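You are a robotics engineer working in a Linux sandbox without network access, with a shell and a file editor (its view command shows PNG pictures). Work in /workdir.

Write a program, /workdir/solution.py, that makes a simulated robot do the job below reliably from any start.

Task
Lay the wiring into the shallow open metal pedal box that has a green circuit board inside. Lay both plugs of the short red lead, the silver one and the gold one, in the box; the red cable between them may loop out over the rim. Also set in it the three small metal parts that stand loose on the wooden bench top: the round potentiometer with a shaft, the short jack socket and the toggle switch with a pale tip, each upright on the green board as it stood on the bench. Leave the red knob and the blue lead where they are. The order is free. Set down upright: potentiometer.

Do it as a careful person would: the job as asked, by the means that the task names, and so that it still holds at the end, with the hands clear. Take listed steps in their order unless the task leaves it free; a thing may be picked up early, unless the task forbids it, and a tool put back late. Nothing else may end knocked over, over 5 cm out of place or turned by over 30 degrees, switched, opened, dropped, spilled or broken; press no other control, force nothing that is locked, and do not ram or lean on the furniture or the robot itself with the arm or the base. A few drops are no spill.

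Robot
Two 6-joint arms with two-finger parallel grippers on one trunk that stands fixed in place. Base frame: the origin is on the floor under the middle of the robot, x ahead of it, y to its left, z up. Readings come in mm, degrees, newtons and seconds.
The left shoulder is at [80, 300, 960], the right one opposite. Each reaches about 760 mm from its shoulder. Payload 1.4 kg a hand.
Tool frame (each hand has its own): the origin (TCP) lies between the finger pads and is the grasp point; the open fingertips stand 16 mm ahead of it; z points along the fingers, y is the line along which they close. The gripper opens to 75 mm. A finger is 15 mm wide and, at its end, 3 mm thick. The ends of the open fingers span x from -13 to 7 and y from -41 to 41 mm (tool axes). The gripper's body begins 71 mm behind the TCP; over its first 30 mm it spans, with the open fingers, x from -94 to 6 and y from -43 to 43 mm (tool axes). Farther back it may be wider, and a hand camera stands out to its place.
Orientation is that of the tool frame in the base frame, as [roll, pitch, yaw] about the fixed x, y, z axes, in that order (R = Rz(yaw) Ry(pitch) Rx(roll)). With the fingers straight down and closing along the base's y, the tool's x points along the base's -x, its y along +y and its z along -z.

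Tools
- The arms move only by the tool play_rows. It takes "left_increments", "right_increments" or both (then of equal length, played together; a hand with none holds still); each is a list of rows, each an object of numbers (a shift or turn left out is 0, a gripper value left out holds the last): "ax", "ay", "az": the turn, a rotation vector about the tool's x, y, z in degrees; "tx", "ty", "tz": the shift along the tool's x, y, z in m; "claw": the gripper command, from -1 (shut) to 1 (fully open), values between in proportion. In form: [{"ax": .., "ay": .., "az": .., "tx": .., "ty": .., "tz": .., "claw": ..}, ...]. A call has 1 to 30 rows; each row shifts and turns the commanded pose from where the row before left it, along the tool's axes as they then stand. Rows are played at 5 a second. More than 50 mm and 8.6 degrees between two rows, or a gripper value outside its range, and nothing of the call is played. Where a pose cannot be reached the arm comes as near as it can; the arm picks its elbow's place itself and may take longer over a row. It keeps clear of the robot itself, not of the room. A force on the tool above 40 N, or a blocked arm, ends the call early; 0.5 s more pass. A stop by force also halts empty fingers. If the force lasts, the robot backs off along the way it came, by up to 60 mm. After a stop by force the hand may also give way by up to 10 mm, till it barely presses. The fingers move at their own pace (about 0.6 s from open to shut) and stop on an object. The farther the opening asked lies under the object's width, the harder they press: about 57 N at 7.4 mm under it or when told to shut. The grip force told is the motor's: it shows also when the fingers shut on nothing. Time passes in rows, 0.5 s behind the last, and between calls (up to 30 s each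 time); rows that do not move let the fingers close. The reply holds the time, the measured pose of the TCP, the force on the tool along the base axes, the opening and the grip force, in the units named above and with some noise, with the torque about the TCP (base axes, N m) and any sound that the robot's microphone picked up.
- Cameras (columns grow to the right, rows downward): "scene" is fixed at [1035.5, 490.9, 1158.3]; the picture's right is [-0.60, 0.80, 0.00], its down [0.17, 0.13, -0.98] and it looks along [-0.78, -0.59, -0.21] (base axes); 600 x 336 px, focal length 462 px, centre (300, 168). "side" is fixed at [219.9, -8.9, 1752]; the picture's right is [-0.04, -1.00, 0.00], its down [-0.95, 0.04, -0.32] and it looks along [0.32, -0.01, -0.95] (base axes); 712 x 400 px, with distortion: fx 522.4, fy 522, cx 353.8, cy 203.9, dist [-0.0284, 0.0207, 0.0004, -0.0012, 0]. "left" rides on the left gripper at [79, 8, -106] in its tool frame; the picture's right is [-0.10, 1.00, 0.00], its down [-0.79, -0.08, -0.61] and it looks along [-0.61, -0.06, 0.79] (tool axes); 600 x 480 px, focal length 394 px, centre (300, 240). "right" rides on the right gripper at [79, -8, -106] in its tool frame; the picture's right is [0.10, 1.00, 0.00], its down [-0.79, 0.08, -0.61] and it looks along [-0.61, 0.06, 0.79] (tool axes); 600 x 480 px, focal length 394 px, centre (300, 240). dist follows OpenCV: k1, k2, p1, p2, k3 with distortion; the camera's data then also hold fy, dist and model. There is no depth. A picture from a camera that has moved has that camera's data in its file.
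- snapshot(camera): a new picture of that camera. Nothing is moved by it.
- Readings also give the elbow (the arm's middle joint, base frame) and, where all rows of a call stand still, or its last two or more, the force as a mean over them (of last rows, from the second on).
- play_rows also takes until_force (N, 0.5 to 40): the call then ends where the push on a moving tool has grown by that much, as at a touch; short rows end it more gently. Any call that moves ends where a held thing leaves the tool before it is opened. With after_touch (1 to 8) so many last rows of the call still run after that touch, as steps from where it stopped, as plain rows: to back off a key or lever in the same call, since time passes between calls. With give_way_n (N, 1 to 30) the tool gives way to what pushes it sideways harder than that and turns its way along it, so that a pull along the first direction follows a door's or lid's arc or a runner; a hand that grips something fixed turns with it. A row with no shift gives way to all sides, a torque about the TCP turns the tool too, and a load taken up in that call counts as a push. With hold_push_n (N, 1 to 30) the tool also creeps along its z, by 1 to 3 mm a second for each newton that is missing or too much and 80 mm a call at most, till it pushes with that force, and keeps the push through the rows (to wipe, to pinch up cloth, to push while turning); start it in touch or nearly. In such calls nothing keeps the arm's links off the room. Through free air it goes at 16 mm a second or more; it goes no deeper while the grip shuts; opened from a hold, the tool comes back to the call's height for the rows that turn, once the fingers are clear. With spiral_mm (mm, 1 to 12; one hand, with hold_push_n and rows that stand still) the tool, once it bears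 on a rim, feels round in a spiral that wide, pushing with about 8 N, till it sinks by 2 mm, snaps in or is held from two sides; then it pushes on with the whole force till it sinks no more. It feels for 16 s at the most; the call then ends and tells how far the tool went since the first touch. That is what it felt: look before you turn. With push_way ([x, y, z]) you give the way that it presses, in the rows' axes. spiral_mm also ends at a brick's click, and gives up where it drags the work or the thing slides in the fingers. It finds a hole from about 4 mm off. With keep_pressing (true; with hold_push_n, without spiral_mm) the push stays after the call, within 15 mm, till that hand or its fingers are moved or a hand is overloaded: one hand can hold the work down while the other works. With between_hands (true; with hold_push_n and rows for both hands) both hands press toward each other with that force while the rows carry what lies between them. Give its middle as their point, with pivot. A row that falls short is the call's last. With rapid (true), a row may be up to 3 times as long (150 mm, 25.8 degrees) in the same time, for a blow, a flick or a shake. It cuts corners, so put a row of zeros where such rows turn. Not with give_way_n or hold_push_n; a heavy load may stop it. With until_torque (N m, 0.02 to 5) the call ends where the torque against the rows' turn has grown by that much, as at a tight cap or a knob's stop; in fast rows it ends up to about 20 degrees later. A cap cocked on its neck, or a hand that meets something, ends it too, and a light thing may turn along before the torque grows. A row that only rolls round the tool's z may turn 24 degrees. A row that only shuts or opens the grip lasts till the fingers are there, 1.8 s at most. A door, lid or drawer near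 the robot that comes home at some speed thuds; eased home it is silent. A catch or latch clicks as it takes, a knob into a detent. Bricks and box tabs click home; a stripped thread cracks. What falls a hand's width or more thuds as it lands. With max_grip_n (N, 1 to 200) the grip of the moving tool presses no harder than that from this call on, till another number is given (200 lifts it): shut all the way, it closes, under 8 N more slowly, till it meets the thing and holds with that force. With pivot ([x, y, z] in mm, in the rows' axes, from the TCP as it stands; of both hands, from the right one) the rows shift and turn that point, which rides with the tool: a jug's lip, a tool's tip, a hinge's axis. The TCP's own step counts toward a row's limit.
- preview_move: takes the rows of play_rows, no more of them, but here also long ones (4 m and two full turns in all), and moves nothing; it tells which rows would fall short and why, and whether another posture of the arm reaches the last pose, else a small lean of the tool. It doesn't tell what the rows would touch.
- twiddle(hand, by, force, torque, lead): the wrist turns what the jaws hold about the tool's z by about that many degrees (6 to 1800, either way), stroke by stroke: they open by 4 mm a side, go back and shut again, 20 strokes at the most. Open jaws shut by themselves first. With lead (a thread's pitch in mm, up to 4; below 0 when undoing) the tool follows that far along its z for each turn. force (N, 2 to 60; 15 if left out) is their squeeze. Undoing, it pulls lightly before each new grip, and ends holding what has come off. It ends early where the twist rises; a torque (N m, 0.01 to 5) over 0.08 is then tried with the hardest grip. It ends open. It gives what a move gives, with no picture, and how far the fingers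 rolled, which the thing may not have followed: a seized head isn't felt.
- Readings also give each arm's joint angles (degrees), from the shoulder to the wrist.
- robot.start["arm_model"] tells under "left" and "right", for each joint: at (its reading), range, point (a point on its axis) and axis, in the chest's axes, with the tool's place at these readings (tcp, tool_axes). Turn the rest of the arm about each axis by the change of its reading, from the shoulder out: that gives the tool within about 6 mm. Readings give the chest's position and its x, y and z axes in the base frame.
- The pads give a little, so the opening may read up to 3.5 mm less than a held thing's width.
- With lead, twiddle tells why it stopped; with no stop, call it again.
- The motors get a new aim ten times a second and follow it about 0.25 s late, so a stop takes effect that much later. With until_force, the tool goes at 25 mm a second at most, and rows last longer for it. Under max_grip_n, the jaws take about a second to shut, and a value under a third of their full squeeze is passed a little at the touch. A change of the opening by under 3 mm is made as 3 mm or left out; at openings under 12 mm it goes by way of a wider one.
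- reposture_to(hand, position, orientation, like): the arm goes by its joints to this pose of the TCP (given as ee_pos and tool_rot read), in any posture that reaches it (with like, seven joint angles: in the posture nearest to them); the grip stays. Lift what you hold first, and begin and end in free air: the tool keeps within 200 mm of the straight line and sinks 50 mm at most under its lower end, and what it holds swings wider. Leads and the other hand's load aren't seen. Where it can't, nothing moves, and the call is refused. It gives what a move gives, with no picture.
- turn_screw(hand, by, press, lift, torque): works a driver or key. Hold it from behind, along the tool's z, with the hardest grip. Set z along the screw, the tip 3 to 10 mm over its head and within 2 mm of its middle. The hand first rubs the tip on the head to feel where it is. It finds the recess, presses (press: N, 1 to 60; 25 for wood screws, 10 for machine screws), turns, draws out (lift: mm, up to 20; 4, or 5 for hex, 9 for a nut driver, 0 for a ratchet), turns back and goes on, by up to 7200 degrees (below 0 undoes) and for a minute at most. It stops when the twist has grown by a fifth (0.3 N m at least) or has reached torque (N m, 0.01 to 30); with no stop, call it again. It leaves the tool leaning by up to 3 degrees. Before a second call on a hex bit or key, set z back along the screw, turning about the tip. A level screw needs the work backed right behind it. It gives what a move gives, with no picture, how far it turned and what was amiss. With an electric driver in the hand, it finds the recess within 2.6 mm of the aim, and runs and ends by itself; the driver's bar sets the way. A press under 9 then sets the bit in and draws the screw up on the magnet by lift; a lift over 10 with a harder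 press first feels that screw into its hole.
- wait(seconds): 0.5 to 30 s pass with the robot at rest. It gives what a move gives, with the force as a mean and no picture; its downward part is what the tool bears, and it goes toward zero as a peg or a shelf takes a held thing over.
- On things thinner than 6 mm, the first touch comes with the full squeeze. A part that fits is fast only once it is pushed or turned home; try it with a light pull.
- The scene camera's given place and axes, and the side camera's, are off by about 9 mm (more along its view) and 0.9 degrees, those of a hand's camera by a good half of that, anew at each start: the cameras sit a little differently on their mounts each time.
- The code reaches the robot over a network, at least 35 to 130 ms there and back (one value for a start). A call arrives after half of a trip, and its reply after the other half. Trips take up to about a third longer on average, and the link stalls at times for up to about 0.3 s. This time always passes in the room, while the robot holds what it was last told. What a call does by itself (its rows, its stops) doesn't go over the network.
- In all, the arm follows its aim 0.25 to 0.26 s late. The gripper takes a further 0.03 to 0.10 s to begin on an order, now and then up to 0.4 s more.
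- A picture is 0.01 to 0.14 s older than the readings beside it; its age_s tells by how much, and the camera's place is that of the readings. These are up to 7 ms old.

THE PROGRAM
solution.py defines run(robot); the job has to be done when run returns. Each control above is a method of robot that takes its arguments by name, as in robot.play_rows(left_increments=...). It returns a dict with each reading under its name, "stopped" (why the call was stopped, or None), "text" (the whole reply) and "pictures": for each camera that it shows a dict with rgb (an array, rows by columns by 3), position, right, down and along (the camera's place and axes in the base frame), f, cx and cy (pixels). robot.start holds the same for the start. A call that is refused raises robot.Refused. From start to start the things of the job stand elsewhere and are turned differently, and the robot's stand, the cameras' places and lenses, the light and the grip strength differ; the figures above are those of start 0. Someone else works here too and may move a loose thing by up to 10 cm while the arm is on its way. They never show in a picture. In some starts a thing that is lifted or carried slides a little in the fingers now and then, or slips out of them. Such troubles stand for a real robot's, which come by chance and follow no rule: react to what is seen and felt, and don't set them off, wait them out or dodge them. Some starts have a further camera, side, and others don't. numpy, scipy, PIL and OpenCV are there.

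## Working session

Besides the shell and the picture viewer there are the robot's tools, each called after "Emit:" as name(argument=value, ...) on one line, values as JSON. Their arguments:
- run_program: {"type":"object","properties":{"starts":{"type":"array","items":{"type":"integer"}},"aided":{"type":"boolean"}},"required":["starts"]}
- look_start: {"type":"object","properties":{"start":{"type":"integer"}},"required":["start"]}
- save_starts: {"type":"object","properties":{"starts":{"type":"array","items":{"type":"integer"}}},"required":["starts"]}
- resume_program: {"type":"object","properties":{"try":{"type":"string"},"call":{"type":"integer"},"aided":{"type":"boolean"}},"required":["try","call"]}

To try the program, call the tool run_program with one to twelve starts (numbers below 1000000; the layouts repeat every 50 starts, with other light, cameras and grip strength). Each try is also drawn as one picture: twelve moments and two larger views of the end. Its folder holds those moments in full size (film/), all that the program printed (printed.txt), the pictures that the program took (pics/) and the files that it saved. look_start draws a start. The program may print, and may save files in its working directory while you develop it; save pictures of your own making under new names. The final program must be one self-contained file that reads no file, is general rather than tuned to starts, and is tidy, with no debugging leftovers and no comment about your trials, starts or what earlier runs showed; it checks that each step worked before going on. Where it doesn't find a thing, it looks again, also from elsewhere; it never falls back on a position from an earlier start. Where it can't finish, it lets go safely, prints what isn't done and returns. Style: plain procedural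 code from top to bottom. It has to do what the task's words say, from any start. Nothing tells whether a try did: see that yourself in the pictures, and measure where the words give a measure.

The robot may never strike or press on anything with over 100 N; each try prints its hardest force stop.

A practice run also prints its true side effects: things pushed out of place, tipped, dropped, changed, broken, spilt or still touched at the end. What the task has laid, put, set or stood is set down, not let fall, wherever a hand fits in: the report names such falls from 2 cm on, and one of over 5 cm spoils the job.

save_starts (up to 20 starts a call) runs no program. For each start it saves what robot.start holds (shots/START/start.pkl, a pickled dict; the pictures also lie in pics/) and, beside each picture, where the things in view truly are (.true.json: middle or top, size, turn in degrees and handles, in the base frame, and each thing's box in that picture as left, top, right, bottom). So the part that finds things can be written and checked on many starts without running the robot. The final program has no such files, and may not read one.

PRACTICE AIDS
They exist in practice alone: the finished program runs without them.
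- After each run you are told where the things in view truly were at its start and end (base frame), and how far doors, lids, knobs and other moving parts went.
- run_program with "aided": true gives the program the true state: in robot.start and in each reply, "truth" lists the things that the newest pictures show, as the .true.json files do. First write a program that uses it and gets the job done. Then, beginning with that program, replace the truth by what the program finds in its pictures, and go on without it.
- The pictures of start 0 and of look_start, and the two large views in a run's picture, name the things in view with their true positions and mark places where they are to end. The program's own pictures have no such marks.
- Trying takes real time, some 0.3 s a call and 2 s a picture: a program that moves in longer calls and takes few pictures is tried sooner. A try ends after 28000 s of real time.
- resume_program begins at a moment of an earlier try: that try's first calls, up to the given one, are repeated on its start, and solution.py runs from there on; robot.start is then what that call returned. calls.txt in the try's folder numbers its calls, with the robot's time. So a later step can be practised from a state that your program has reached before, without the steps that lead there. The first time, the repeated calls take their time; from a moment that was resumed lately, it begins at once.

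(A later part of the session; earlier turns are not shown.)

```bash
cd /workdir && cat build.sh && wc -l src/*.py dev/hooks.py && cat src/a_head.py src/b_arm.py
```

```text
#!/bin/bash
cd /workdir; cat src/a_head.py src/b_arm.py src/c_see.py src/d_find.py src/e_plan.py src/f_job.py dev/hooks.py > solution.py; python -c "import ast;ast.parse(open('solution.py').read())" && echo built
  118 src/a_head.py
  188 src/b_arm.py
  274 src/c_see.py
  144 src/d_find.py
  182 src/e_plan.py
  254 src/f_job.py
   47 dev/hooks.py
 1207 total
"""Lay the red lead's plugs in the pedal box and stand the three loose parts on its board.

Both hands first find the box and calibrate their arm and camera on the board's resistors.
Each thing is then found, gripped, carried, set down and checked with the hand cameras.
Lengths are mm and a pose is (position, rotation matrix). Heights count from BENCH; the
calibration measures how each arm really stands to it.
"""
import itertools

import cv2
import numpy as np
from scipy.optimize import least_squares
from scipy.spatial.transform import Rotation

BENCH = 860.0
UP = np.array([0.0, 0.0, 1.0])
DOWNWARD = np.diag([-1.0, 1.0, -1.0])
SIDE = {"left": 1, "right": -1}

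# The box in its own frame: half length, half width and height.
RIM = np.array([60.0, 47.5, 30.0])
BOARD = np.array([50.0, 38.0, 27.5])
RESISTORS = np.array([[36 - 12 * i, 26 - 11 * j, 29.3] for j in range(3) for i in range(7)])
RESISTOR_COLOURS = np.array([(i + j) % 3 for j in range(3) for i in range(7)])
POSTS = np.array([[-30.0, -22.0, 40.0], [30.0, -22.0, 40.0]])

# Each thing is a stack of cylinders (from, to, radius, colour) along its axis; its pose is
# (origin, axis). Cues are places on the axis whose colour gives it away. It is gripped at
# `grip` on the axis, where it is `width` thick, and needs `room` beside a plug's fingers.
THINGS = {
    "jack": {
        "shape": [(0, 3.7, 8.5, "brown"), (3.7, 16, 4.4, "grey"), (9, 11, 6.4, "metal"), (16, 16.1, 2.95, "dark")],
        "cues": [(14, "grey"), (2, "brown")], "grip": 21, "width": 9.5, "room": 19},
    "potentiometer": {
        "shape": [(0, 11, 11.8, "metal"), (11, 19, 4.4, "brass"), (19, 30, 2.85, "grey")],
        "cues": [(16, "brass"), (29, "grey")], "grip": 28.5, "width": 6, "room": 24},
    "toggle": {
        "shape": [(0, 16, 10.5, None), (16, 23, 5.55, "metal"), (23, 40, 3.5, "pale")],
        "block": [9, 7, 8], "cues": [(27, "pale"), (37, "pale")], "grip": 35, "width": 7.5, "room": 29},
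    "silver plug": {
        "shape": [(-48, -20, 3.1, "grey"), (-20, 19.5, 7.3, "grey"), (19.5, 30, 4, "dark"), (30, 38, 2.8, "red")],
        "cues": [(37, "red"), (0, "grey"), (-35, "grey")], "grip": 2, "width": 15},
    "gold plug": {
        "shape": [(-48, -20, 3.1, "grey"), (-20, 19.5, 7.3, "brass"), (19.5, 30, 4, "dark"), (30, 38, 2.8, "red")],
        "cues": [(37, "red"), (0, "brass"), (-35, "grey")], "grip": 2, "width": 15},
}
PARTS = ("jack", "potentiometer", "toggle")
PLUGS = ("silver plug", "gold plug")
PLUG_RADIUS = 7.5

# The hand in its tool frame.
TIP = np.array([6.0, 1.0, 16.0])
PAD = np.array([-4.5, 0.0, 8.0])
PAD_END = np.array([2.5, 0.0, 12.5])
CAMERA = np.array([79.0, 0.0, -106.0])
FRICTION = np.radians([0.12, 0.4, 0.4, 0.3, 0.2, 0.2])

ARM = {}
WORLD = {}
SEEN = {}
PLACED = []
RANDOM = np.random.default_rng(0)


class Trouble(Exception):
    """A step did not work out."""


# ---------------------------------------------------------------- geometry

def rot(vector):
    return cv2.Rodrigues(np.asarray(vector, float))[0]


def unrot(R):
    return Rotation.from_matrix(R).as_rotvec()


def turn(degrees):
    return rot(UP * np.radians(degrees))


def heading(vector):
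    return np.degrees(np.arctan2(vector[1], vector[0]))


def wrap(degrees, period=360):
    return (degrees + period / 2) % period - period / 2


def norm(vectors):
    return np.linalg.norm(vectors, axis=-1)


def unit(vectors):
    return vectors / (norm(vectors)[..., None] + 1e-9)


def level(degrees):
    """Level unit vectors with these headings."""
    angle = np.radians(degrees)
    return np.stack([np.cos(angle), np.sin(angle), np.zeros_like(angle)], -1)


def angle_between(a, b):
    return np.degrees(np.arccos(np.clip((a * b).sum(-1), -1, 1)))


def ramp(value, middle, width):
    return np.clip((value - middle) / width + 0.5, 0, 1)


def tool_axes(azimuth, tilt, lean=0):
    """Fingers pointing `tilt` from the vertical toward `azimuth`; `lean` rolls them about that way."""
    angles = np.stack(np.broadcast_arrays(azimuth, lean, -tilt), -1)
    return Rotation.from_euler("ZXY", angles, degrees=True).as_matrix() @ DOWNWARD


# ---------------------------------------------------------------- arm model

def set_up_arm(hand, start):
    model = start["arm_model"][hand]
    base, shoulder, _, elbow, pitch, yaw, roll = np.array(model["point"]) + start["chest position"]
    axis = np.array(model["axis"][6])
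    wrist = roll + axis * ((yaw - roll) @ axis)
    tcp = np.array(model["tcp"]) + start["chest position"]
    arm = ARM[hand] = {
        "base": np.array([base[0], base[1], shoulder[2]]),
        "links": [norm((shoulder - base)[:2]), norm(elbow - shoulder), norm(pitch - elbow), norm(wrist - pitch)],
        "tcp": np.array(model["tool_axes"]) @ (tcp - wrist),
        "errors": np.zeros(13), "mount": np.zeros(3), "sightings": [], "load": None,
    }
    take_readings(hand, start)
    arm["command"] = arm["read"]
    arm["wrist_limit"] = arm["q"][3] + np.radians(model["range"][4][1] - model["at"][4])


def take_readings(hand, reply):
    arm = ARM[hand]
    R = Rotation.from_euler("xyz", reply[hand + "_tool_rot"], degrees=True).as_matrix()
    arm["read"] = np.array(reply[hand + "_ee_pos"]), R
    arm["q"] = joints(hand, *arm["read"])
    arm["width"] = reply[hand + "_width"]


def joints(hand, p, R):
    """Angles (base, upper arm's rise, elbow bend, wrist bend, yaw, roll) for one pose or many."""
    arm = ARM[hand]
    offset, upper, fore, link = arm["links"]
    w = p - R @ arm["tcp"] - arm["base"]
    base = np.arctan2(w[..., 1], w[..., 0])
    M = R @ DOWNWARD
    c, s = np.cos(base)[..., None], np.sin(base)[..., None]
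    outward, across = c * M[..., 0, :] + s * M[..., 1, :], c * M[..., 1, :] - s * M[..., 0, :]
    lean = -np.arctan2(outward[..., 2], M[..., 2, 2])
    r = norm(w[..., :2]) - offset - link * np.sin(lean)
    z = w[..., 2] + link * np.cos(lean)
    bend = np.arccos(np.clip((r * r + z * z - upper ** 2 - fore ** 2) / (2 * upper * fore), -1, 1))
    rise = np.arctan2(z, r) + np.arctan2(fore * np.sin(bend), upper + fore * np.cos(bend))
    return np.stack([base, rise, bend, rise - bend + np.pi / 2 - lean,
                     -np.arcsin(np.clip(across[..., 2], -1, 1)), np.arctan2(across[..., 0], across[..., 1])], -1)


def forward(hand, q):
    arm = ARM[hand]
    offset, upper, fore, link = arm["links"]
    angles = np.array([q[1], q[1] - q[2], q[1] - q[2] - q[3]])
    lengths = np.array([upper, fore, link])
    plane = rot(UP * q[0])
    R = plane @ rot([0, -angles[2] - np.pi / 2, 0]) @ rot([q[4], 0, 0]) @ rot(UP * q[5]) @ DOWNWARD
    wrist = arm["base"] + plane @ [offset + lengths @ np.cos(angles), 0, lengths @ np.sin(angles)]
    return wrist + R @ arm["tcp"], R


def joint_error(q, errors):
    """True minus read angles: an offset in each joint and the sag of those that bear weight."""
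    upper, fore, hand = np.cos([q[1], q[1] - q[2], q[1] - q[2] - q[3]])
    sag = errors[6:9] * [1.0 - upper, fore - 0.8, hand - 0.5]
    return np.radians(errors[:6] + np.r_[0, sag, 0, 0])


def true_pose(hand, q=None, errors=None):
    arm = ARM[hand]
    q = arm["q"] if q is None else q
    errors = arm["errors"] if errors is None else errors
    p, R = forward(hand, q + joint_error(q, errors))
    return p + UP * errors[9], R


def joints_for(hand, p, R):
    """The angles that will be read when the tool truly has this pose."""
    errors = ARM[hand]["errors"]
    q = joints(hand, p - UP * errors[9], R)
    return q - joint_error(q, errors)


def slack(hand, p, R):
    """Degrees left to the nearest joint limit, for one pose or many; negative out of reach."""
    arm = ARM[hand]
    q = np.degrees(joints(hand, p - UP * arm["errors"][9], R))
    bend = q[..., 2]
    q = q - arm["errors"][:6]
    return np.min([np.minimum(bend, q[..., 2]) - 16, np.degrees(arm["wrist_limit"]) - 3 - q[..., 3],
                   110 - q[..., 1], 140 - q[..., 2], 70 - abs(q[..., 4]), 110 - abs(q[..., 5])], axis=0)


# ---------------------------------------------------------------- motion

def play(robot, hand, poses, width=None, **options):
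    """Command these poses one row each; Trouble if the arm is stopped on the way."""
    arm = ARM[hand]
    for first in range(0, len(poses), 30):
        rows = []
        p0, R0 = arm["command"]
        for p, R in poses[first:first + 30]:
            step = np.r_[R0.T @ (p - p0) / 1000, np.degrees(unrot(R0.T @ R))]
            rows.append(dict(zip(("tx", "ty", "tz", "ax", "ay", "az"), step.tolist())))
            p0, R0 = p, R
        if width is not None:
            rows[0]["claw"] = float(np.clip(width / 37.5 - 1, -1, 1))
        reply = robot.play_rows(**{hand + "_increments": rows}, **options)
        take_readings(hand, reply)
        arm["command"] = p0, R0
        if reply["stopped"] or norm(arm["read"][0] - p0) > 30:
            arm["command"] = arm["read"]
            raise Trouble(f"the {hand} arm was stopped ({reply['stopped']})")


def run_through(robot, hand, path, width=None):
    """Follow joint waypoints, leading each joint a little to make up for its friction."""
    now = joints(hand, *ARM[hand]["command"])
    lead = now - ARM[hand]["q"]
    poses = []
    for before, q in zip([ARM[hand]["q"]] + path, path):
        lead = np.clip(lead + (q - before), -FRICTION, FRICTION)
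        poses.append(forward(hand, q + lead))
    play(robot, hand, poses, width)


def lowest(p, R):
    return np.minimum((p + R @ TIP)[..., 2], (p + R @ CAMERA)[..., 2] - 20)


def raised(hand, q, p, height):
    """Joint angles after the shoulder alone has lifted the tool from p by about this height."""
    return q + np.multiply.outer(height / norm((p - ARM[hand]["base"])[..., :2]), np.eye(6)[1])


def above(hand, p, R, height):
    return true_pose(hand, raised(hand, joints_for(hand, p, R), p, height))


def travel(robot, hand, p, R, width=None, pace=30):
    """Swing to a pose, never under the lower of the two ends and just over what is in the way."""
    direct = np.linspace(ARM[hand]["q"], joints_for(hand, p, R), 40)
    ps, Rs = map(np.array, zip(*[true_pose(hand, q) for q in direct]))
    lifts = lift_over(hand, ps, Rs, max(ARM[hand]["width"], width or 0))
    lifts = np.minimum(np.maximum.accumulate(lifts), np.maximum.accumulate(lifts[::-1])[::-1])
    lifts = (lifts - np.maximum(norm((ps[:, None] - ps)[..., :2]) - 8, 0)).max(1)
    lifts = np.maximum(lifts, lowest(ps, Rs)[[0, -1]].min() - lowest(ps, Rs))
    path = np.vstack([direct[0], raised(hand, direct, ps, lifts), direct[-1]])
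    poses = [true_pose(hand, q) for q in path]
    times = np.cumsum([0] + [max(norm(p1 - p0) / pace, np.degrees(norm(unrot(R1 @ R0.T))) / 5, 1e-6)
                             for (p0, R0), (p1, R1) in zip(poses, poses[1:])])
    shares = np.linspace(0, 1, int(1.25 * times[-1]) + 3)[1:]
    moments = times[-1] * (shares + shares ** 2 * (3 - 2 * shares)) / 2
    run_through(robot, hand, list(np.transpose([np.interp(moments, times, angles) for angles in path.T])), width)


def glide(robot, hand, p, R, width=None, pace=8):
    """Move along a straight line."""
    p0, R0 = true_pose(hand)
    twist = unrot(R @ R0.T)
    count = int(max(norm(p - p0) / pace, np.degrees(norm(twist)) / 3)) + 1
    shares = np.linspace(0, 1, count + 1)[1:]
    run_through(robot, hand, [joints_for(hand, p0 + (p - p0) * s, rot(twist * s) @ R0) for s in shares], width)


def settle(robot, hand, p, R, across=1.0, height=1.5, tries=6):
    """Nudge the command until the tool has come to rest at the pose; tell whether it has."""
    arm = ARM[hand]
    for attempt in range(tries + 1):
        miss = p - true_pose(hand)[0]
        if norm(miss[:2]) < across and abs(miss[2]) < height:
            return True
        if attempt < tries:
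            now, axes = arm["command"]
            if norm(now - arm["read"][0]) > 14:
                break
            play(robot, hand, [(now + 0.7 * miss * min(1, 6 / norm(miss)), axes)])
    return False


def set_fingers(robot, hand, width, **options):
    """Work the fingers with the arm at rest; their opening afterwards tells what they hold."""
    for attempt in range(2):
        try:
            return play(robot, hand, [ARM[hand]["command"]] * 3, width, **options)
        except Trouble:
            continue


def park(robot, hand):
    travel(robot, hand, ARM[hand]["base"] + [250, 70 * SIDE[hand], 60], tool_axes(10 * SIDE[hand], 25))
```

```bash
cd /workdir && cat src/c_see.py src/d_find.py
```

```text
# ---------------------------------------------------------------- pictures

def camera_pose(hand, view, errors=None):
    """Where the camera truly stood for a view."""
    arm = ARM[hand]
    errors = arm["errors"] if errors is None else errors
    p, R = true_pose(hand, view["q"], errors)
    return p + R @ (view["offset"] + arm["mount"]), R @ rot(np.radians(errors[10:])) @ view["axes"]


def look(robot, hand):
    """Take a picture; a view holds it with its camera and the colour maps the finders use."""
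    return make_view(hand, robot.snapshot(camera=hand)["pictures"][hand])


def make_view(hand, picture):
    arm = ARM[hand]
    axes = Rotation.from_matrix(np.array([picture[k] for k in ("right", "down", "along")]).T).as_matrix()
    if "camera" not in arm:
        p, R = arm["read"]
        arm["camera"] = R.T @ (picture["position"] - p), R.T @ axes
    offset, mounting = arm["camera"]
    R = axes @ mounting.T
    rgb = cv2.GaussianBlur(picture["rgb"].astype(np.float32), (0, 0), 0.7)
    logs = np.log(rgb + 8)
    red, yellow = logs[..., 0] - logs[..., 1], logs[..., 1] - logs[..., 2]
    lighter = logs[..., 1] - cv2.blur(logs[..., 1], (21, 21))
    view = {
        "hand": hand, "q": joints(hand, picture["position"] - R @ offset, R), "offset": offset, "axes": mounting,
        "f": picture["f"], "centre": np.array([picture["cx"], picture["cy"]]) - 0.5, "width": arm["width"],
        "rgb": rgb, "green": ramp(-red, 0.25, 0.25) * ramp(yellow, 0.25, 0.15),
        "dots": [ramp(red, 0.4, 0.3), ramp(-yellow, 0, 0.3) * ramp(-red, 0.12, 0.1),
                 ramp(-abs(red - 0.14), -0.24, 0.18) * ramp(yellow, 0.14, 0.1) * ramp(lighter, 0, 0.3)],
    }
    view["eye"], view["R"] = camera_pose(hand, view)
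    view["colours"], view["edges"] = colour_maps(red, yellow, logs[..., 1]), edge_maps(rgb)
    return view


def colour_maps(red, yellow, light):
    """How well each pixel fits each colour, judged against the wood in the same picture."""
    wood = (abs(red - 0.33) < 0.22) & (abs(yellow - 0.47) < 0.27)
    wood |= wood.mean() < 0.01
    red, yellow, light = (image - np.median(image[wood]) for image in (red, yellow, light))
    plain = ramp(-abs(red + 0.22), -0.33, 0.15) * ramp(-abs(yellow + 0.25), -0.4, 0.15)
    grey = ramp(-red - yellow, 0.25, 0.25) * plain * ramp(light, -1.1, 0.4)
    return {
        "wood": ramp(-np.hypot(red, yellow), -0.16, 0.1) * ramp(light, -1.1, 0.4),
        "grey": grey, "metal": np.maximum(grey, 0.4 * plain), "pale": grey * ramp(light, -0.5, 0.6),
        "brass": ramp(yellow, 0.15, 0.2) * ramp(-abs(red - 0.05), -0.3, 0.15),
        "brown": ramp(red, -0.03, 0.15) * ramp(-red, -0.45, 0.2) * ramp(-light, 0.4, 0.4),
        "dark": ramp(-light, 0.5, 0.5) * plain, "red": ramp(red, 0.35, 0.3),
    }


def edge_maps(rgb):
    """Each pixel's edge as a vector of twice its direction, sharp and blurred."""
    red, green, blue = cv2.split(np.log(rgb + 20))
    layers = np.dstack([(red + green + blue) / 3, 1.5 * (red - green), 1.5 * (green - blue)])
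    gx, gy = (cv2.Sobel(layers, cv2.CV_32F, *order, scale=1 / 8) for order in ((1, 0), (0, 1)))
    xx, yy, xy = (gx * gx).sum(-1), (gy * gy).sum(-1), (gx * gy).sum(-1)
    sharp = np.dstack([yy - xx, -2 * xy]) / (xx + yy + 0.03 ** 2)[..., None]
    return sharp, cv2.GaussianBlur(sharp, (0, 0), 1.8)


def project(view, points):
    local = (np.asarray(points) - view["eye"]) @ view["R"]
    return local[..., :2] / np.maximum(local[..., 2:], 1) * view["f"] + view["centre"]


def on_plane(view, pixels, z):
    flat = (np.asarray(pixels, float) - view["centre"]) / view["f"]
    rays = np.concatenate([flat, np.ones_like(flat[..., :1])], -1) @ view["R"].T
    return view["eye"] + rays * (z - view["eye"][2]) / np.minimum(rays[..., 2:], -1e-3)


def sample(image, pixels):
    """The image's values at any array of pixel places; zero outside the picture."""
    count = pixels.size // 2
    grid = np.resize(np.float32(pixels), (count // 256 + 1, 256, 2))
    values = cv2.remap(image, grid, None, cv2.INTER_LINEAR).reshape((-1,) + image.shape[2:])
    return values[:count].reshape(pixels.shape[:-1] + image.shape[2:])


def look_pose(hand, target, distance, swivel=0, least_tilt=0):
    """The steepest pose in reach that shows the target in the part of the picture the fingers leave free."""
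    azimuth = heading(target - ARM[hand]["base"]) + swivel
    for extra in range(0, 200, 20):
        for tilt in range(least_tilt, 50, 3):
            R = tool_axes(azimuth, tilt)
            p = target - R @ (CAMERA + (distance + extra) * np.array([-0.34, 0, 0.94]))
            if lowest(p, R) > BENCH + 95 and slack(hand, p, R) > 4:
                return p, R
    raise Trouble(f"the {hand} hand cannot look at {np.round(target)}")


def look_at(robot, hand, target, distance, swivel=0, least_tilt=0, width=0):
    travel(robot, hand, *look_pose(hand, np.asarray(target, float), distance, swivel, least_tilt), width)
    return look(robot, hand)


# ---------------------------------------------------------------- the box and the calibration

def guess_board(view):
    """Rough poses of the box, best first, from matching the board's pattern to the large green patches."""
    _, _, stats, middles = cv2.connectedComponentsWithStats((view["green"] > 0.5).astype(np.uint8))
    grid = np.mgrid[-55:56, -55:56][::-1].transpose(1, 2, 0) * 2.0
    guesses = []
    for patch, lift in itertools.product(1 + np.argsort(-stats[1:, 4])[:2], (-25, 0, 25)):
        middle = on_plane(view, middles[patch], BENCH + BOARD[2] + lift)
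        if stats[patch, 4] < 300 or norm(middle - view["eye"]) > 700:
            continue
        pixels = project(view, middle + np.pad(grid, ((0, 0), (0, 0), (0, 1))))
        top = np.dstack([sample(image, pixels) for image in [view["green"]] + view["dots"]])
        top[..., 1:] *= cv2.blur(top[..., 0], (9, 9))[..., None] > 0.3
        for yaw, pattern in board_patterns():
            _, score, _, at = cv2.minMaxLoc(cv2.matchTemplate(top, pattern, cv2.TM_CCORR))
            guesses.append((score, middle + np.r_[(np.array(at) - 20) * 2, -BOARD[2]], turn(yaw)))
    return [guess[1:] for guess in sorted(guesses, key=lambda guess: -guess[0])[:4]]


def board_patterns():
    if "patterns" not in WORLD:
        grid = np.mgrid[-35:36, -35:36][::-1].transpose(1, 2, 0) * 2.0
        WORLD["patterns"] = []
        for yaw in range(0, 360, 6):
            local = grid @ turn(yaw)[:2, :2]
            spots = np.exp(-((local[:, :, None] - RESISTORS[:, :2]) ** 2 / [32, 18]).sum(-1))
            layers = [np.clip((BOARD[:2] - abs(local)).min(-1) / 4, -1, 1)]
            layers += [spots @ (2.0 + 4 * (RESISTOR_COLOURS == colour)) - 1 for colour in range(3)]
            WORLD["patterns"].append((yaw, np.dstack(layers).astype(np.float32)))
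    return WORLD["patterns"]


def board_marks(view, p, R, reach):
    """Resistors and board edges near their expected places: (model point, direction, pixel) each."""
    marks = []
    disc = np.mgrid[-12:13, -12:13].reshape(2, -1).T / 12
    for point, colour in zip(RESISTORS, RESISTOR_COLOURS):
        middle = project(view, p + R @ point)
        steps = project(view, p + (point + np.eye(3)) @ R.T) - middle
        spread = steps * np.array([[4 + reach], [1.5 + reach], [1.5]])
        window = np.linalg.cholesky(2 * spread.T @ spread + 2 * np.eye(2))
        pixels = middle + disc @ window.T
        weight = sample(view["dots"][colour], pixels) * (norm(disc) < 1)
        area = sum(abs(np.linalg.det(steps[pair])) * size for pair, size in (([0, 1], 24), ([0, 2], 24), ([1, 2], 9)))
        if 0.35 < weight.sum() * np.linalg.det(window) / 144 / area < 1.7:
            marks += [(point, direction, weight @ pixels / weight.sum()) for direction in np.eye(2)]
    green = np.maximum(view["rgb"][..., 1] - view["rgb"][..., 0], 0) * cv2.dilate(view["green"], np.ones((5, 5)))
    eye = R.T @ (view["eye"] - p)
    for axis, sign, share in itertools.product((0, 1), (-1, 1), np.linspace(-0.9, 0.9, 9)):
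        if eye[2] - BOARD[2] < 0.55 * (sign * eye[axis] - BOARD[axis]):
            continue
        point = BOARD * ([sign, share, 1] if axis == 0 else [share, sign, 1])
        at, along, out = project(view, p + (point + [np.zeros(3), np.eye(3)[1 - axis], np.eye(3)[axis] * sign]) @ R.T)
        along = (along - at) / norm(along - at)
        out = out - at - along * (along @ (out - at))
        steps = np.arange(-int(norm(out) * reach * 2 + 3), int(norm(out) * reach * 2 + 3) + 0.1, 0.5)
        out /= norm(out)
        pixels = at + steps[:, None] * out + np.arange(-2, 3)[:, None, None] * along
        profile = sample(green, pixels).mean(0)
        drop = profile[:-2] - profile[2:]
        if inside(view, pixels).all() and drop.max() > 5 and profile[-1] < 0.5 * profile[0]:
            weight = np.maximum(drop - 0.6 * drop.max(), 0) * (abs(np.arange(len(drop)) - drop.argmax()) < 4)
            marks.append((point, out, at + out * (weight @ steps[1:-1]) / weight.sum()))
    return [np.array(column) for column in zip(*marks)]


def inside(view, pixels):
    return ((pixels > 1) & (pixels < np.array(view["rgb"].shape[1::-1]) - 2)).all(-1)


def fit_board(view, p, R, stiffness=0.07):
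    """Refine a pose of the box; gives the pose and how many marks agree with it."""
    for reach in (4, 3, 2, 1, 1):
        marks = board_marks(view, p, R, reach)
        if not marks or len(marks[0]) < 12:
            return p, R, 0
        points, directions, pixels = marks

        def misses(x):
            seen = project(view, p + x[:3] + points @ (rot(x[3:] / 100) @ R).T)
            return np.r_[((seen - pixels) * directions).sum(1), x * [0.07, 0.07, 0.07, stiffness, stiffness, 0.07]]

        fit = least_squares(misses, np.zeros(6), loss="cauchy", f_scale=0.6 * reach)
        p, R = p + fit.x[:3], rot(fit.x[3:] / 100) @ R
    return p, R, int((abs(fit.fun[:-6]) < 0.8).sum())


def find_board(view, enough=52):
    for p, R in guess_board(view):
        p, R, count = fit_board(view, p, R)
        if count >= enough and R[2, 2] > 0.98:
            return p, R
    return None


def measure_fingers(views):
    """Shift of the camera on its mount, from the fingertips that stay dark in all views; None if unclear."""
    view, brightest = views[-1], np.max([view["rgb"] for view in views], axis=(0, 3))
    tips = np.array([[TIP[0], sign * (view["width"] / 2 + TIP[1]), TIP[2]] for sign in (-1, 1)])
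    onboard = dict(view, eye=view["offset"], R=view["axes"])
    seen = []
    for tip in tips:
        left, top = np.round(project(onboard, tip)).astype(int) - 45
        patch = cv2.resize(brightest[top:top + 91, left:left + 91], None, fx=3, fy=3)
        ground, finger = np.percentile(patch[:90], 30), np.percentile(patch[-40:], 10)
        _, labels, stats, _ = cv2.connectedComponentsWithStats((patch < (ground + finger) / 2).astype(np.uint8))
        if ground < 1.7 * finger or len(stats) < 2:
            return None
        pixels = np.argwhere(labels == 1 + stats[1:, 4].argmax())[:, ::-1] / 3 + [left - 1 / 3, top - 1 / 3]
        reach = pixels @ -np.array([0.1 * SIDE[view["hand"]], 1]) / 1.005
        end = pixels[reach > reach.max() - 2]
        if not 2.5 < np.ptp(end[:, 0]) < 10 or end[:, 1].min() < top + 2:
            return None
        seen.append(end.mean(0) - [0, 1])
    fit = least_squares(lambda x: (project(onboard, tips - x) - seen).ravel(), np.zeros(3))
    return fit.x if abs(fit.fun).max() < 2.5 and norm(fit.x) < 35 else None


def fit_calibration():
    """Fit the joint errors of both arms and the box's place to all sightings; gives the worst misfit."""
    hands = [hand for hand in ARM if ARM[hand]["sightings"]]
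    spread = np.array([0.7, 1.2, 1.5, 2.5, 2.5, 2.5, 1.2, 1.2, 1.2, 6, 0.5, 0.5, 0.5])
    p0, R0 = WORLD["box"]

    def misses(x):
        p, R = p0 + [x[0], x[1], 0], turn(x[2]) @ R0
        out = []
        for hand, errors in zip(hands, x[3:].reshape(-1, 13)):
            for view, (seen_p, seen_R) in ARM[hand]["sightings"]:
                eye, axes = camera_pose(hand, view, errors)
                out += [(eye + axes @ seen_p - p - UP * BOARD[2]) / 1.2, np.degrees(unrot(axes @ seen_R @ R.T)) / 0.3]
        return np.r_[np.ravel(out), (x[3:].reshape(-1, 13) / spread).ravel()]

    fit = least_squares(misses, np.concatenate([np.zeros(3)] + [ARM[hand]["errors"] for hand in hands]))
    WORLD["box"] = p0 + [fit.x[0], fit.x[1], 0], turn(fit.x[2]) @ R0
    for hand, errors in zip(hands, fit.x[3:].reshape(-1, 13)):
        ARM[hand]["errors"] = errors
    return abs(fit.fun[:-13 * len(hands)]).max()


def add_sighting(view):
    box = find_board(view)
    if box is None:
        return False
    p, R = box
    WORLD.setdefault("box", (np.r_[p[:2], BENCH], turn(heading(R[:, 0]))))
    seen = view["R"].T @ (p + R[:, 2] * BOARD[2] - view["eye"]), view["R"].T @ R
    ARM[view["hand"]]["sightings"].append(({key: view[key] for key in ("q", "offset", "axes")}, seen))
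    WORLD["misfit"] = fit_calibration()
    return True


def calibrate(robot, hand):
    arm = ARM[hand]
    places = [[x, y * SIDE[hand], BENCH] for y in (0, -120, 120) for x in (540, 440, 640)]
    if "box" in WORLD:
        places.insert(0, WORLD["box"][0])
    if not any(add_sighting(look_at(robot, hand, place, 340)) for place in places):
        raise Trouble("the box is not to be found")
    views = []
    for distance, swivel, tilt in ((220, 0, 0), (240, 25, 15), (240, -25, 15), (260, 0, 30),
                                   (300, 15, 0), (300, -15, 0), (200, 10, 25), (200, -10, 25)):
        views.append(look_at(robot, hand, WORLD["box"][0] + UP * BOARD[2], distance, swivel, tilt, 75))
        add_sighting(views[-1])
        mount = measure_fingers(views) if len(views) > 3 else None
        if mount is not None:
            arm["mount"] = mount
            WORLD["misfit"] = fit_calibration()
            return
    raise Trouble(f"the {hand} fingertips do not show clearly")




# ---------------------------------------------------------------- finding the things

def probes(name):
    """Points on a thing's outline with their directions, and points on each cylinder's skin.

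    They are given along the picture's plane, toward the camera and along the thing's axis.
    """
    thing = THINGS[name]
    if "probes" not in thing:
        points, tangents, skins = [], [], []
        for low, high, radius, colour in thing["shape"]:
            if colour is None:
                continue
            count = int((high - low) / 2.5)
            for z, side in itertools.product(np.linspace(low, high, 2 * count + 1)[1::2], (-1, 1)):
                points.append([side * radius, 0, z])
                tangents.append(UP)
            for z, angle in itertools.product((low, high), np.linspace(5, 365, int(radius / 1.6 + 1.5) * 4, False)):
                points.append(radius * level(angle) + UP * z)
                tangents.append(level(angle + 90))
            skin = [radius * level(np.r_[55, 90, 125]) + UP * z for z in np.linspace(low, high, 7)[1::2] if count]
            skin += [0.7 * radius * level(np.arange(0, 360, 60)) + UP * z for z in (low - 0.1, high + 0.1)]
            skins.append((np.vstack(skin).astype(np.float32), colour))
        thing["probes"] = np.float32(points), np.float32(tangents), skins
        thing["block probes"] = block_probes(np.array(thing.get("block", UP)))
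    return thing["probes"]


def unhidden(name, points, rise):
    """Which probes the thing does not hide itself; `rise` is the view's share along its axis."""
    rise = np.where(abs(rise) < 1e-3, 1e-3, rise).astype(np.float32)[:, None]
    run = np.sqrt(np.maximum(1 - rise * rise, 1e-6))
    across, toward, z = points.T
    free = True
    for low, high, radius, _ in THINGS[name]["shape"]:
        half = np.sqrt(np.maximum((radius - 0.3) ** 2 - across ** 2, 0))
        first, second = (low - z) / rise, (high - z) / rise
        enter = np.maximum(np.maximum(np.minimum(first, second), (-half - toward) / run), 0)
        free &= np.minimum(np.maximum(first, second), (half - toward) / run) - enter < 0.3
    return free


def block_probes(half):
    """Points on the edges of a block, with their directions and the two faces that meet there."""
    signs = list(itertools.product(range(3), (-1, 1), (-1, 1), (-0.75, -0.25, 0.25, 0.75)))
    return np.float32([[half * (np.roll([share, a, b], axis) + UP), np.eye(3)[axis], np.roll([0, a, b], axis)]
                       for axis, a, b, share in signs]).transpose(1, 0, 2)


def match(view, name, p, u, spin=None, blurred=False, coloured=True):
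    """How well the thing's outline and colours agree with the picture at each of many poses, 0 to 1."""
    points, tangents, skins = probes(name)
    origin, axis = np.float32((p - view["eye"]) @ view["R"]), np.float32(u @ view["R"])
    side = unit(np.cross(origin, axis))
    frame = np.stack([side, np.cross(side, axis), axis], 1)
    rise = -(axis * unit(origin)).sum(1)

    def flatten(places, axes):
        local = origin[:, None] + places @ axes
        return local[..., :2] / np.maximum(local[..., 2:], 1)

    def outline(places, directions, axes, shown):
        flat, way = flatten(places, axes), directions @ axes
        dx, dy = np.moveaxis(way[..., :2] - flat * way[..., 2:], -1, 0)
        length = np.hypot(dx, dy) + 1e-6
        edge = sample(view["edges"][blurred], flat * view["f"] + view["centre"])
        agreement = (edge[..., 0] * (dx * dx - dy * dy) + 2 * edge[..., 1] * dx * dy) / length
        return np.array([(shown * agreement).sum(1), (shown * length).sum(1)])

    sums = outline(points, tangents, frame, unhidden(name, points, rise))
    if spin is not None and "block" in THINGS[name]:
        points, tangents, faces = THINGS[name]["block probes"]
        turned = np.float32(Rotation.from_rotvec(np.outer(spin, UP)).as_matrix()) @ frame
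        eye = -origin[:, None] @ turned.transpose(0, 2, 1)
        sums += outline(points, tangents, turned, ((eye - points) * faces > 0).any(-1))
    score = np.maximum(sums[0] / sums[1], 0)
    for skin, colour in skins if coloured else []:
        free = unhidden(name, skin, rise)
        fits = sample(view["colours"][colour], flatten(skin, frame) * view["f"] + view["centre"])
        score *= np.clip(((fits * free).sum(1) + 0.6) / (free.sum(1) + 1) / 0.6, 0.1, 1) ** (1 / len(skins))
    return score


def refine(view, name, p, u, shift, lean, coloured=True):
    """Best pose near a guess, with its score; `shift` and `lean` are how far origin and axis may be off."""
    scale = np.r_[shift, np.radians(lean)]
    middle, spread, spin = np.zeros(6), np.eye(6), None
    for step in range(12):
        tries = middle + RANDOM.normal(size=(400 if step < 2 else 150, 6)) @ spread.T
        tries[0] = middle
        ps, us = p + tries[:, :3] * scale[:3], unit(u + tries[:, 3:] * scale[3:])
        if step > 1:
            spins = np.radians(np.arange(0, 180, 3))
            spin = np.full(len(ps), spins[match(view, name, ps[[0] * 60], us[[0] * 60], spins, step < 5, False).argmax()])
        scores = match(view, name, ps, us, spin, step < 4, coloured and step < 4)
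        order = np.argsort(0.004 * (tries ** 2).sum(1) - scores)
        best = tries[order[:20]]
        spread = np.linalg.cholesky((best - middle).T @ (best - middle) / 20 + 1e-3 * np.eye(6))
        middle = best[:8].mean(0)
    return ps[order[0]], us[order[0]], match(view, name, ps, us, spin, False, coloured)[order[0]]


def rest_poses(name):
    """Heights of the origin over the floor, with the axes the thing may have there."""
    if name in PLUGS:
        return [(PLUG_RADIUS, axis) for axis in level(np.arange(0, 360, 8))]
    return [(0, UP)]


def search(view, name, middle, radius):
    """The best pose of a thing resting on the bench or the board near a place, with its score."""
    grid = np.mgrid[-radius:radius:2.5, -radius:radius:2.5, :1].reshape(3, -1).T
    grid = grid[norm(grid) < radius] + np.r_[middle[:2], BENCH]
    grid[over_box(grid) > 0, 2] += BOARD[2]
    around = project(view, grid[:, None] + 24 * level(np.arange(0, 360, 30)))
    likely = (sample(view["colours"]["wood"], around).mean(1) > 0.35) | (over_box(grid) > 0)
    for other in set(SEEN) - {name}:
        likely &= norm(grid - SEEN[other][0]) > 12
    grid = grid[likely & inside(view, project(view, grid + UP * 8)) & (norm(grid - view["eye"]) < 480)]
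    cues = [(z, cv2.dilate(view["colours"][colour], np.ones((7, 7)))) for z, colour in THINGS[name]["cues"]]
    poses = [np.zeros((0, 6))]
    for height, axis in rest_poses(name):
        places = grid + UP * height
        for z, colour in cues:
            places = places[sample(colour, project(view, places[:, None] + z * axis))[:, 0] > 0.5]
        poses.append(np.c_[places, np.tile(axis, (len(places), 1))])
    poses = np.vstack(poses)
    found = [(None, None, 0)]
    if len(poses):
        chunks = np.array_split(poses, len(poses) // 2000 + 1)
        scores = np.concatenate([match(view, name, chunk[:, :3], chunk[:, 3:], blurred=True) for chunk in chunks])
        while len(found) < 5 and scores.max() > 0.08:
            p, u = poses[scores.argmax()].reshape(2, 3)
            found.append(refine(view, name, p, u, (2, 2, 1.5), (4, 4, 1) if name in PLUGS else (0, 0, 0)))
            scores[norm(poses[:, :3] - p) < 8] = 0
    return max(found, key=lambda pose: pose[2])


def over_box(points):
    """How far places lie inside the box's rim; negative outside."""
    p, R = WORLD["box"]
    return (RIM[:2] - abs((points - p) @ R)[..., :2]).min(-1)
```

```bash
cd /workdir && cat src/e_plan.py dev/hooks.py
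```

```text
# ---------------------------------------------------------------- planning

def surface(name, p, u):
    """Points all over a thing."""
    side = unit(np.cross(u, [0.6, 0.7, 0.4]))
    ring = level(np.arange(0, 360, 45)) @ [side, np.cross(u, side), u]
    return np.vstack([p + z * u + radius * ring for low, high, radius, _ in THINGS[name]["shape"]
                      for z in np.linspace(low, high, int((high - low) / 8) + 2)])


def obstacles(without=None):
    """Points on the box and on all known things but one."""
    p, R = WORLD["box"]
    edge = np.array([[a, b] for a in np.linspace(-1, 1, 19) for b in (-1, 1)])
    walls = [np.c_[RIM[:2] * sides, np.full(len(edge), z)] for sides in (edge, edge[:, ::-1]) for z in (14, RIM[2])]
    points = p + np.vstack(walls + [POSTS + 3 * level(angle) for angle in (0, 90, 180, 270)]) @ R.T
    return np.vstack([points] + [surface(name, *SEEN[name]) for name in SEEN if name != without])


def beside(points, p, u, first, last):
    """Level distance of points from the stretch of the line p + s * u between two values of s."""
    offset = points - p
    along = np.clip((offset * u).sum(-1), first, last)
    return norm((offset - along[..., None] * u)[..., :2])


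def hand_room(p, R, width, points):
    """Distance from the hand at each of many poses to the nearest of the points."""
    local = np.float32(points - p[:, None]) @ np.float32(R)
    x, y, z = np.moveaxis(local, -1, 0)
    back = np.interp(z, [-71, -48, -28, -3, 16], [-94, -90, -50, -25, -8])
    thickness = np.interp(z, [-50, -40, -3, 16], [32, 27, 8, 3])
    fingers = np.max([x - 7 - 40 * ramp(-z, 100, 20), 0.7 * (back - x),
                      0.9 * (abs(y) - width / 2 - thickness), z - TIP[2]], axis=0)
    return np.minimum(fingers, norm(local - CAMERA) - 17).min(1)


def distance_to(name, p, u, points):
    along = (points - p) @ u
    aside = norm(points - p - along[..., None] * u)
    return np.min([np.max([low - along, along - high, aside - radius], axis=0)
                   for low, high, radius, _ in THINGS[name]["shape"]], axis=0)


def lift_over(hand, p, R, width):
    """How far each of many poses has to rise for the hand and its load to clear the known things."""
    lifts, load = np.zeros(len(p)), ARM[hand]["load"]
    if "box" in WORLD and lowest(p, R).min() < BENCH + 120:
        points = obstacles(load and load[0])
        for lift in range(0, 100, 4):
            room = hand_room(p + UP * lift, R, width, points)
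            if load:
                room = np.minimum(room, distance_to(*load, (points - UP * lift - p[:, None]) @ R).min(1))
            lifts[room < 9] = lift + 4
    return lifts


def plan_hand(hand, name, target, in_hand, width, misfit):
    """The pose of least cost that brings a point of the hand to a target: (cost, position, axes)."""
    swivel, tilt, lean = np.mgrid[-72:73:4, 24:59:2, -10:11:5].reshape(3, -1)
    R = tool_axes(heading(target - ARM[hand]["base"]) + swivel, tilt, lean)
    p = target - R @ in_hand
    reach = slack(hand, p, R)
    cost = misfit(R, tilt) + 0.04 * abs(swivel) + 0.2 * abs(lean) + 0.3 * np.maximum(14 - reach, 0)
    cost[(reach < 2) | ((p + R @ CAMERA)[:, 2] < BENCH + 33)] = np.inf
    best = np.argsort(cost)[:700]
    room = hand_room(p[best], R[best], width, obstacles(name))
    cost = cost[best] + np.maximum(9 - room, 0) + 4 * np.maximum(3 - room, 0)
    if cost.min() == np.inf:
        raise Trouble(f"the {hand} arm does not reach {np.round(target)}")
    return cost.min(), p[best[cost.argmin()]], R[best[cost.argmin()]]


def pad(name):
    return PAD_END if name in PLUGS else PAD


def grip_point(name):
    p, u = SEEN[name]
    return p + u * THINGS[name]["grip"]


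def plan_grasp(hand, name, wanted_tilt):
    """Axes and opening of the hand for gripping a thing across its axis."""
    u = SEEN[name][1]

    def misfit(R, tilt):
        skew = abs(angle_between(R[:, :, 1], u) - 90)
        return skew * (0.1 + skew / 50 if name in PLUGS else 2) + 0.03 * (tilt - wanted_tilt) ** 2

    plans = []
    for spare, penalty in ((22, 0), (15, 3), (9, 8)):
        width = THINGS[name]["width"] + spare
        cost, _, R = plan_hand(hand, name, grip_point(name), pad(name), width, misfit)
        plans.append((cost + penalty, R, width))
    return min(plans, key=lambda plan: plan[0])[1:]


def plan_release(hand, name, origin, axis, p, u):
    """The pose of the hand that gives the thing in it the pose (p, u)."""
    now = true_pose(hand)[1]

    def misfit(R, _):
        return (0.05 if name in PLUGS else 0.2) * angle_between(R @ axis, u) ** 2 + 0.02 * angle_between(R[:, :, 1], now[:, 1])

    return plan_hand(hand, name, p, origin, THINGS[name]["width"] + 10, misfit)[1:]


def plan_tilt(hand, name, p, u):
    """The tilt at which to grip a thing so that the hand can give it the pose (p, u)."""
    def misfit(R, tilt):
        return 0.02 * (tilt - 36) ** 2 + abs(angle_between(R[:, :, 1], u) - 90)

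    R = plan_hand(hand, name, p + u * THINGS[name]["grip"], pad(name), THINGS[name]["width"] + 10, misfit)[2]
    return angle_between(R[:, 2], -UP)


def layout_gaps(poses):
    """For arrangements of the five things, how far each may be off before it meets something or leaves the board."""
    box, R = WORLD["box"]
    posts = box + POSTS @ R.T
    radius = {name: THINGS[name]["shape"][0][2] for name in PARTS}

    def inset(points, outline):
        return (outline[:2] - abs((points - box) @ R)[..., :2]).min(-1)

    def left_of_silver(points):
        return np.cross(way, points - silver)[..., 2]

    (silver, way), (p, u) = (poses[plug] for plug in PLUGS)
    gaps = [-left_of_silver(p + s * u) - room for s, room in ((-46, 7), (-20, 14), (0, 19), (20, 14), (50, 14))]
    for name, other in itertools.combinations(PARTS, 2):
        gaps.append(norm((poses[name][0] - poses[other][0])[..., :2]) - radius[name] - radius[other])
    for name in PARTS:
        p = poses[name][0]
        gaps += [inset(p, BOARD) - radius[name] + 4, left_of_silver(p)]
        gaps += [norm((p - post)[..., :2]) - radius[name] - 2.5 for post in posts]
        gaps.append(beside(p, silver + 28 * way, way @ turn(-42), 0, 70) - radius[name] - 8)
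    for plug in PLUGS:
        p, u = poses[plug]
        gaps += [inset(p + s * u, BOARD) + 1 for s in (-15, 10)]
        gaps += [inset(p - 46 * u, RIM) - 2, inset(p + 20 * u, RIM) - 6]
        for post in posts:
            gaps += [beside(post, p, u, -3, 6) - 14, beside(post, p, u, -17, 17) - 9, beside(post, p, u, -46, 70) - 5]
        for name in PARTS:
            part = poses[name][0]
            gaps += [beside(part, p, u, -12, 2) - THINGS[name]["room"], beside(part, p, u, -46, 80) - radius[name] - 5]
    return np.array(np.broadcast_arrays(*gaps))


def layout_cost(names, genes):
    """Poses and cost of arrangements; the genes are a place on the board and a heading for each thing."""
    box, R = WORLD["box"]
    poses = {name: SEEN[name] for name in PLACED}
    cost = 0
    for name, gene in zip(names, np.moveaxis(genes, 1, 0)):
        p = box + gene[:, :2] @ R[:, :2].T + UP * BOARD[2]
        if name in PLUGS:
            poses[name] = p + UP * PLUG_RADIUS, level(gene[:, 2])
            axes = tool_axes(gene[:, 2], 46)
            cost += np.maximum(22 - slack("right", p + UP * 32 - axes @ PAD_END, axes), 0) ** 2 / 100
            cost += ((gene[:, 2] - 8) / 35) ** 2
        else:
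            poses[name] = p, np.tile(UP, (len(p), 1))
            cost += np.maximum(norm((p - ARM["left"]["base"])[:, :2]) - 620, 0) ** 2 / 2000
    cost += (angle_between(*(poses[plug][1] for plug in PLUGS)) / 22) ** 2
    return poses, cost + (np.logaddexp(0, (5 - layout_gaps(poses)) / 2) ** 2).sum(0)


def plan_layout():
    """Poses on the board for the things not yet placed: the best of several evolved populations."""
    names = [name for name in THINGS if name not in PLACED]
    spread = np.r_[BOARD[:2], 50]
    genes = RANDOM.uniform(-1, 1, (16, 100, len(names), 3)) * spread
    for generation in range(70):
        poses, cost = layout_cost(names, genes.reshape(-1, len(names), 3))
        best = np.argsort(cost.reshape(16, -1), axis=1)[:, :10].repeat(10, axis=1)
        changes = RANDOM.normal(size=genes.shape) * (RANDOM.random(genes.shape) < 0.3)
        genes = genes[np.arange(16)[:, None], best] + changes * spread * 0.6 * 0.945 ** generation
    return {name: (poses[name][0][cost.argmin()], poses[name][1][cost.argmin()]) for name in names}


# ---- dev hooks
import pickle, time, sys
LOG=[]
def note(*a):
    with open('notes.txt','a') as f: print('[%d]'%(len(LOG)-1),*[round(float(x),2) if isinstance(x,(float,np.floating)) else x for x in a],file=f)
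np.set_printoptions(precision=1,suppress=True,linewidth=200)
NAMES={'jack':'spare jack','potentiometer':'potentiometer','toggle':'spare toggle','silver plug':'red lead silver plug','gold plug':'red lead gold plug'}
class Spy:
    def __init__(s,r): s.r=r; s.start=r.start; s.Refused=r.Refused; s.truth=r.start.get('truth'); s.n=0; s.t=0; s.box=None
    def __getattr__(s,k):
        f=getattr(s.r,k)
        def g(**kw):
            r=f(**kw); s.n+=1; s.t=r.get('t',s.t)
            if k=='snapshot' and r.get('truth'):
                s.truth=r['truth']
                for t in s.truth:
                    if t['name']=='open pedal chassis': s.box=t
            if k=='snapshot' and kw['camera'] in ARM:
                h=kw['camera']; pic=dict(r['pictures'][h]); pic['png']=cv2.imencode('.png',pic.pop('rgb'))[1]
                fr=sys._getframe(1); tags=[]
                while fr and len(tags)<5: tags.append(fr.f_code.co_name); fr=fr.f_back
                LOG.append(dict(h=h,pic=pic,n=s.n,t=s.t,truth=r.get('truth'),box=s.box,arm={a:(list(b) if isinstance(b,list) else b) for a,b in ARM[h].items()},world=pickle.loads(pickle.dumps({a:b for a,b in WORLD.items() if a!='patterns'})),seen=dict(SEEN),placed=list(PLACED),tag=tags))
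            if k=='play_rows':
                if 'sound' in r['text']: note('SOUND',[l for l in r['text'].split('\n') if 'sound' in l])
                if r['stopped']: note('STOPPED',s.n,r['stopped'])
            return r
        return g
def err(robot,name,p,u):
    T={t['name']:t for t in robot.truth or []}; t=T.get(NAMES[name]); b=robot.box
    if t is None or b is None or p is None: return ''
    bp,R=WORLD['box']; c=bp+R@turn(-b['yaw'])@(np.array(t['centre'])-b['centre']+[0,0,20])
    mid=p+u*{'jack':8,'potentiometer':15,'toggle':20}.get(name,-12)
    return '| err %s tilt %s yaw %s'%(mid-c,t.get('tilt'),t.get('yaw'))
PLAYS=[]
_play=play
def play(robot,hand,poses,width=None,**o):
    q0=ARM[hand]['q']; c0=joints(hand,*ARM[hand]['command'])
    try: _play(robot,hand,poses,width,**o)
    finally: PLAYS.append(dict(h=hand,n=robot.n,q0=q0,c0=c0,cmd=np.array([joints(hand,*x) for x in poses]),q1=ARM[hand]['q'],width=ARM[hand]['width'],load=ARM[hand]['load'],who=[sys._getframe(i).f_code.co_name for i in (1,2,3)]))
_run=run
def run(robot):
    robot=Spy(robot); t0=time.process_time()
    try: _run(robot)
    finally:
        note('END',robot.t,robot.n,'cpu',time.process_time()-t0,PLACED); pickle.dump(LOG,open('log.pkl','wb')); pickle.dump(PLAYS,open('plays.pkl','wb'))
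```

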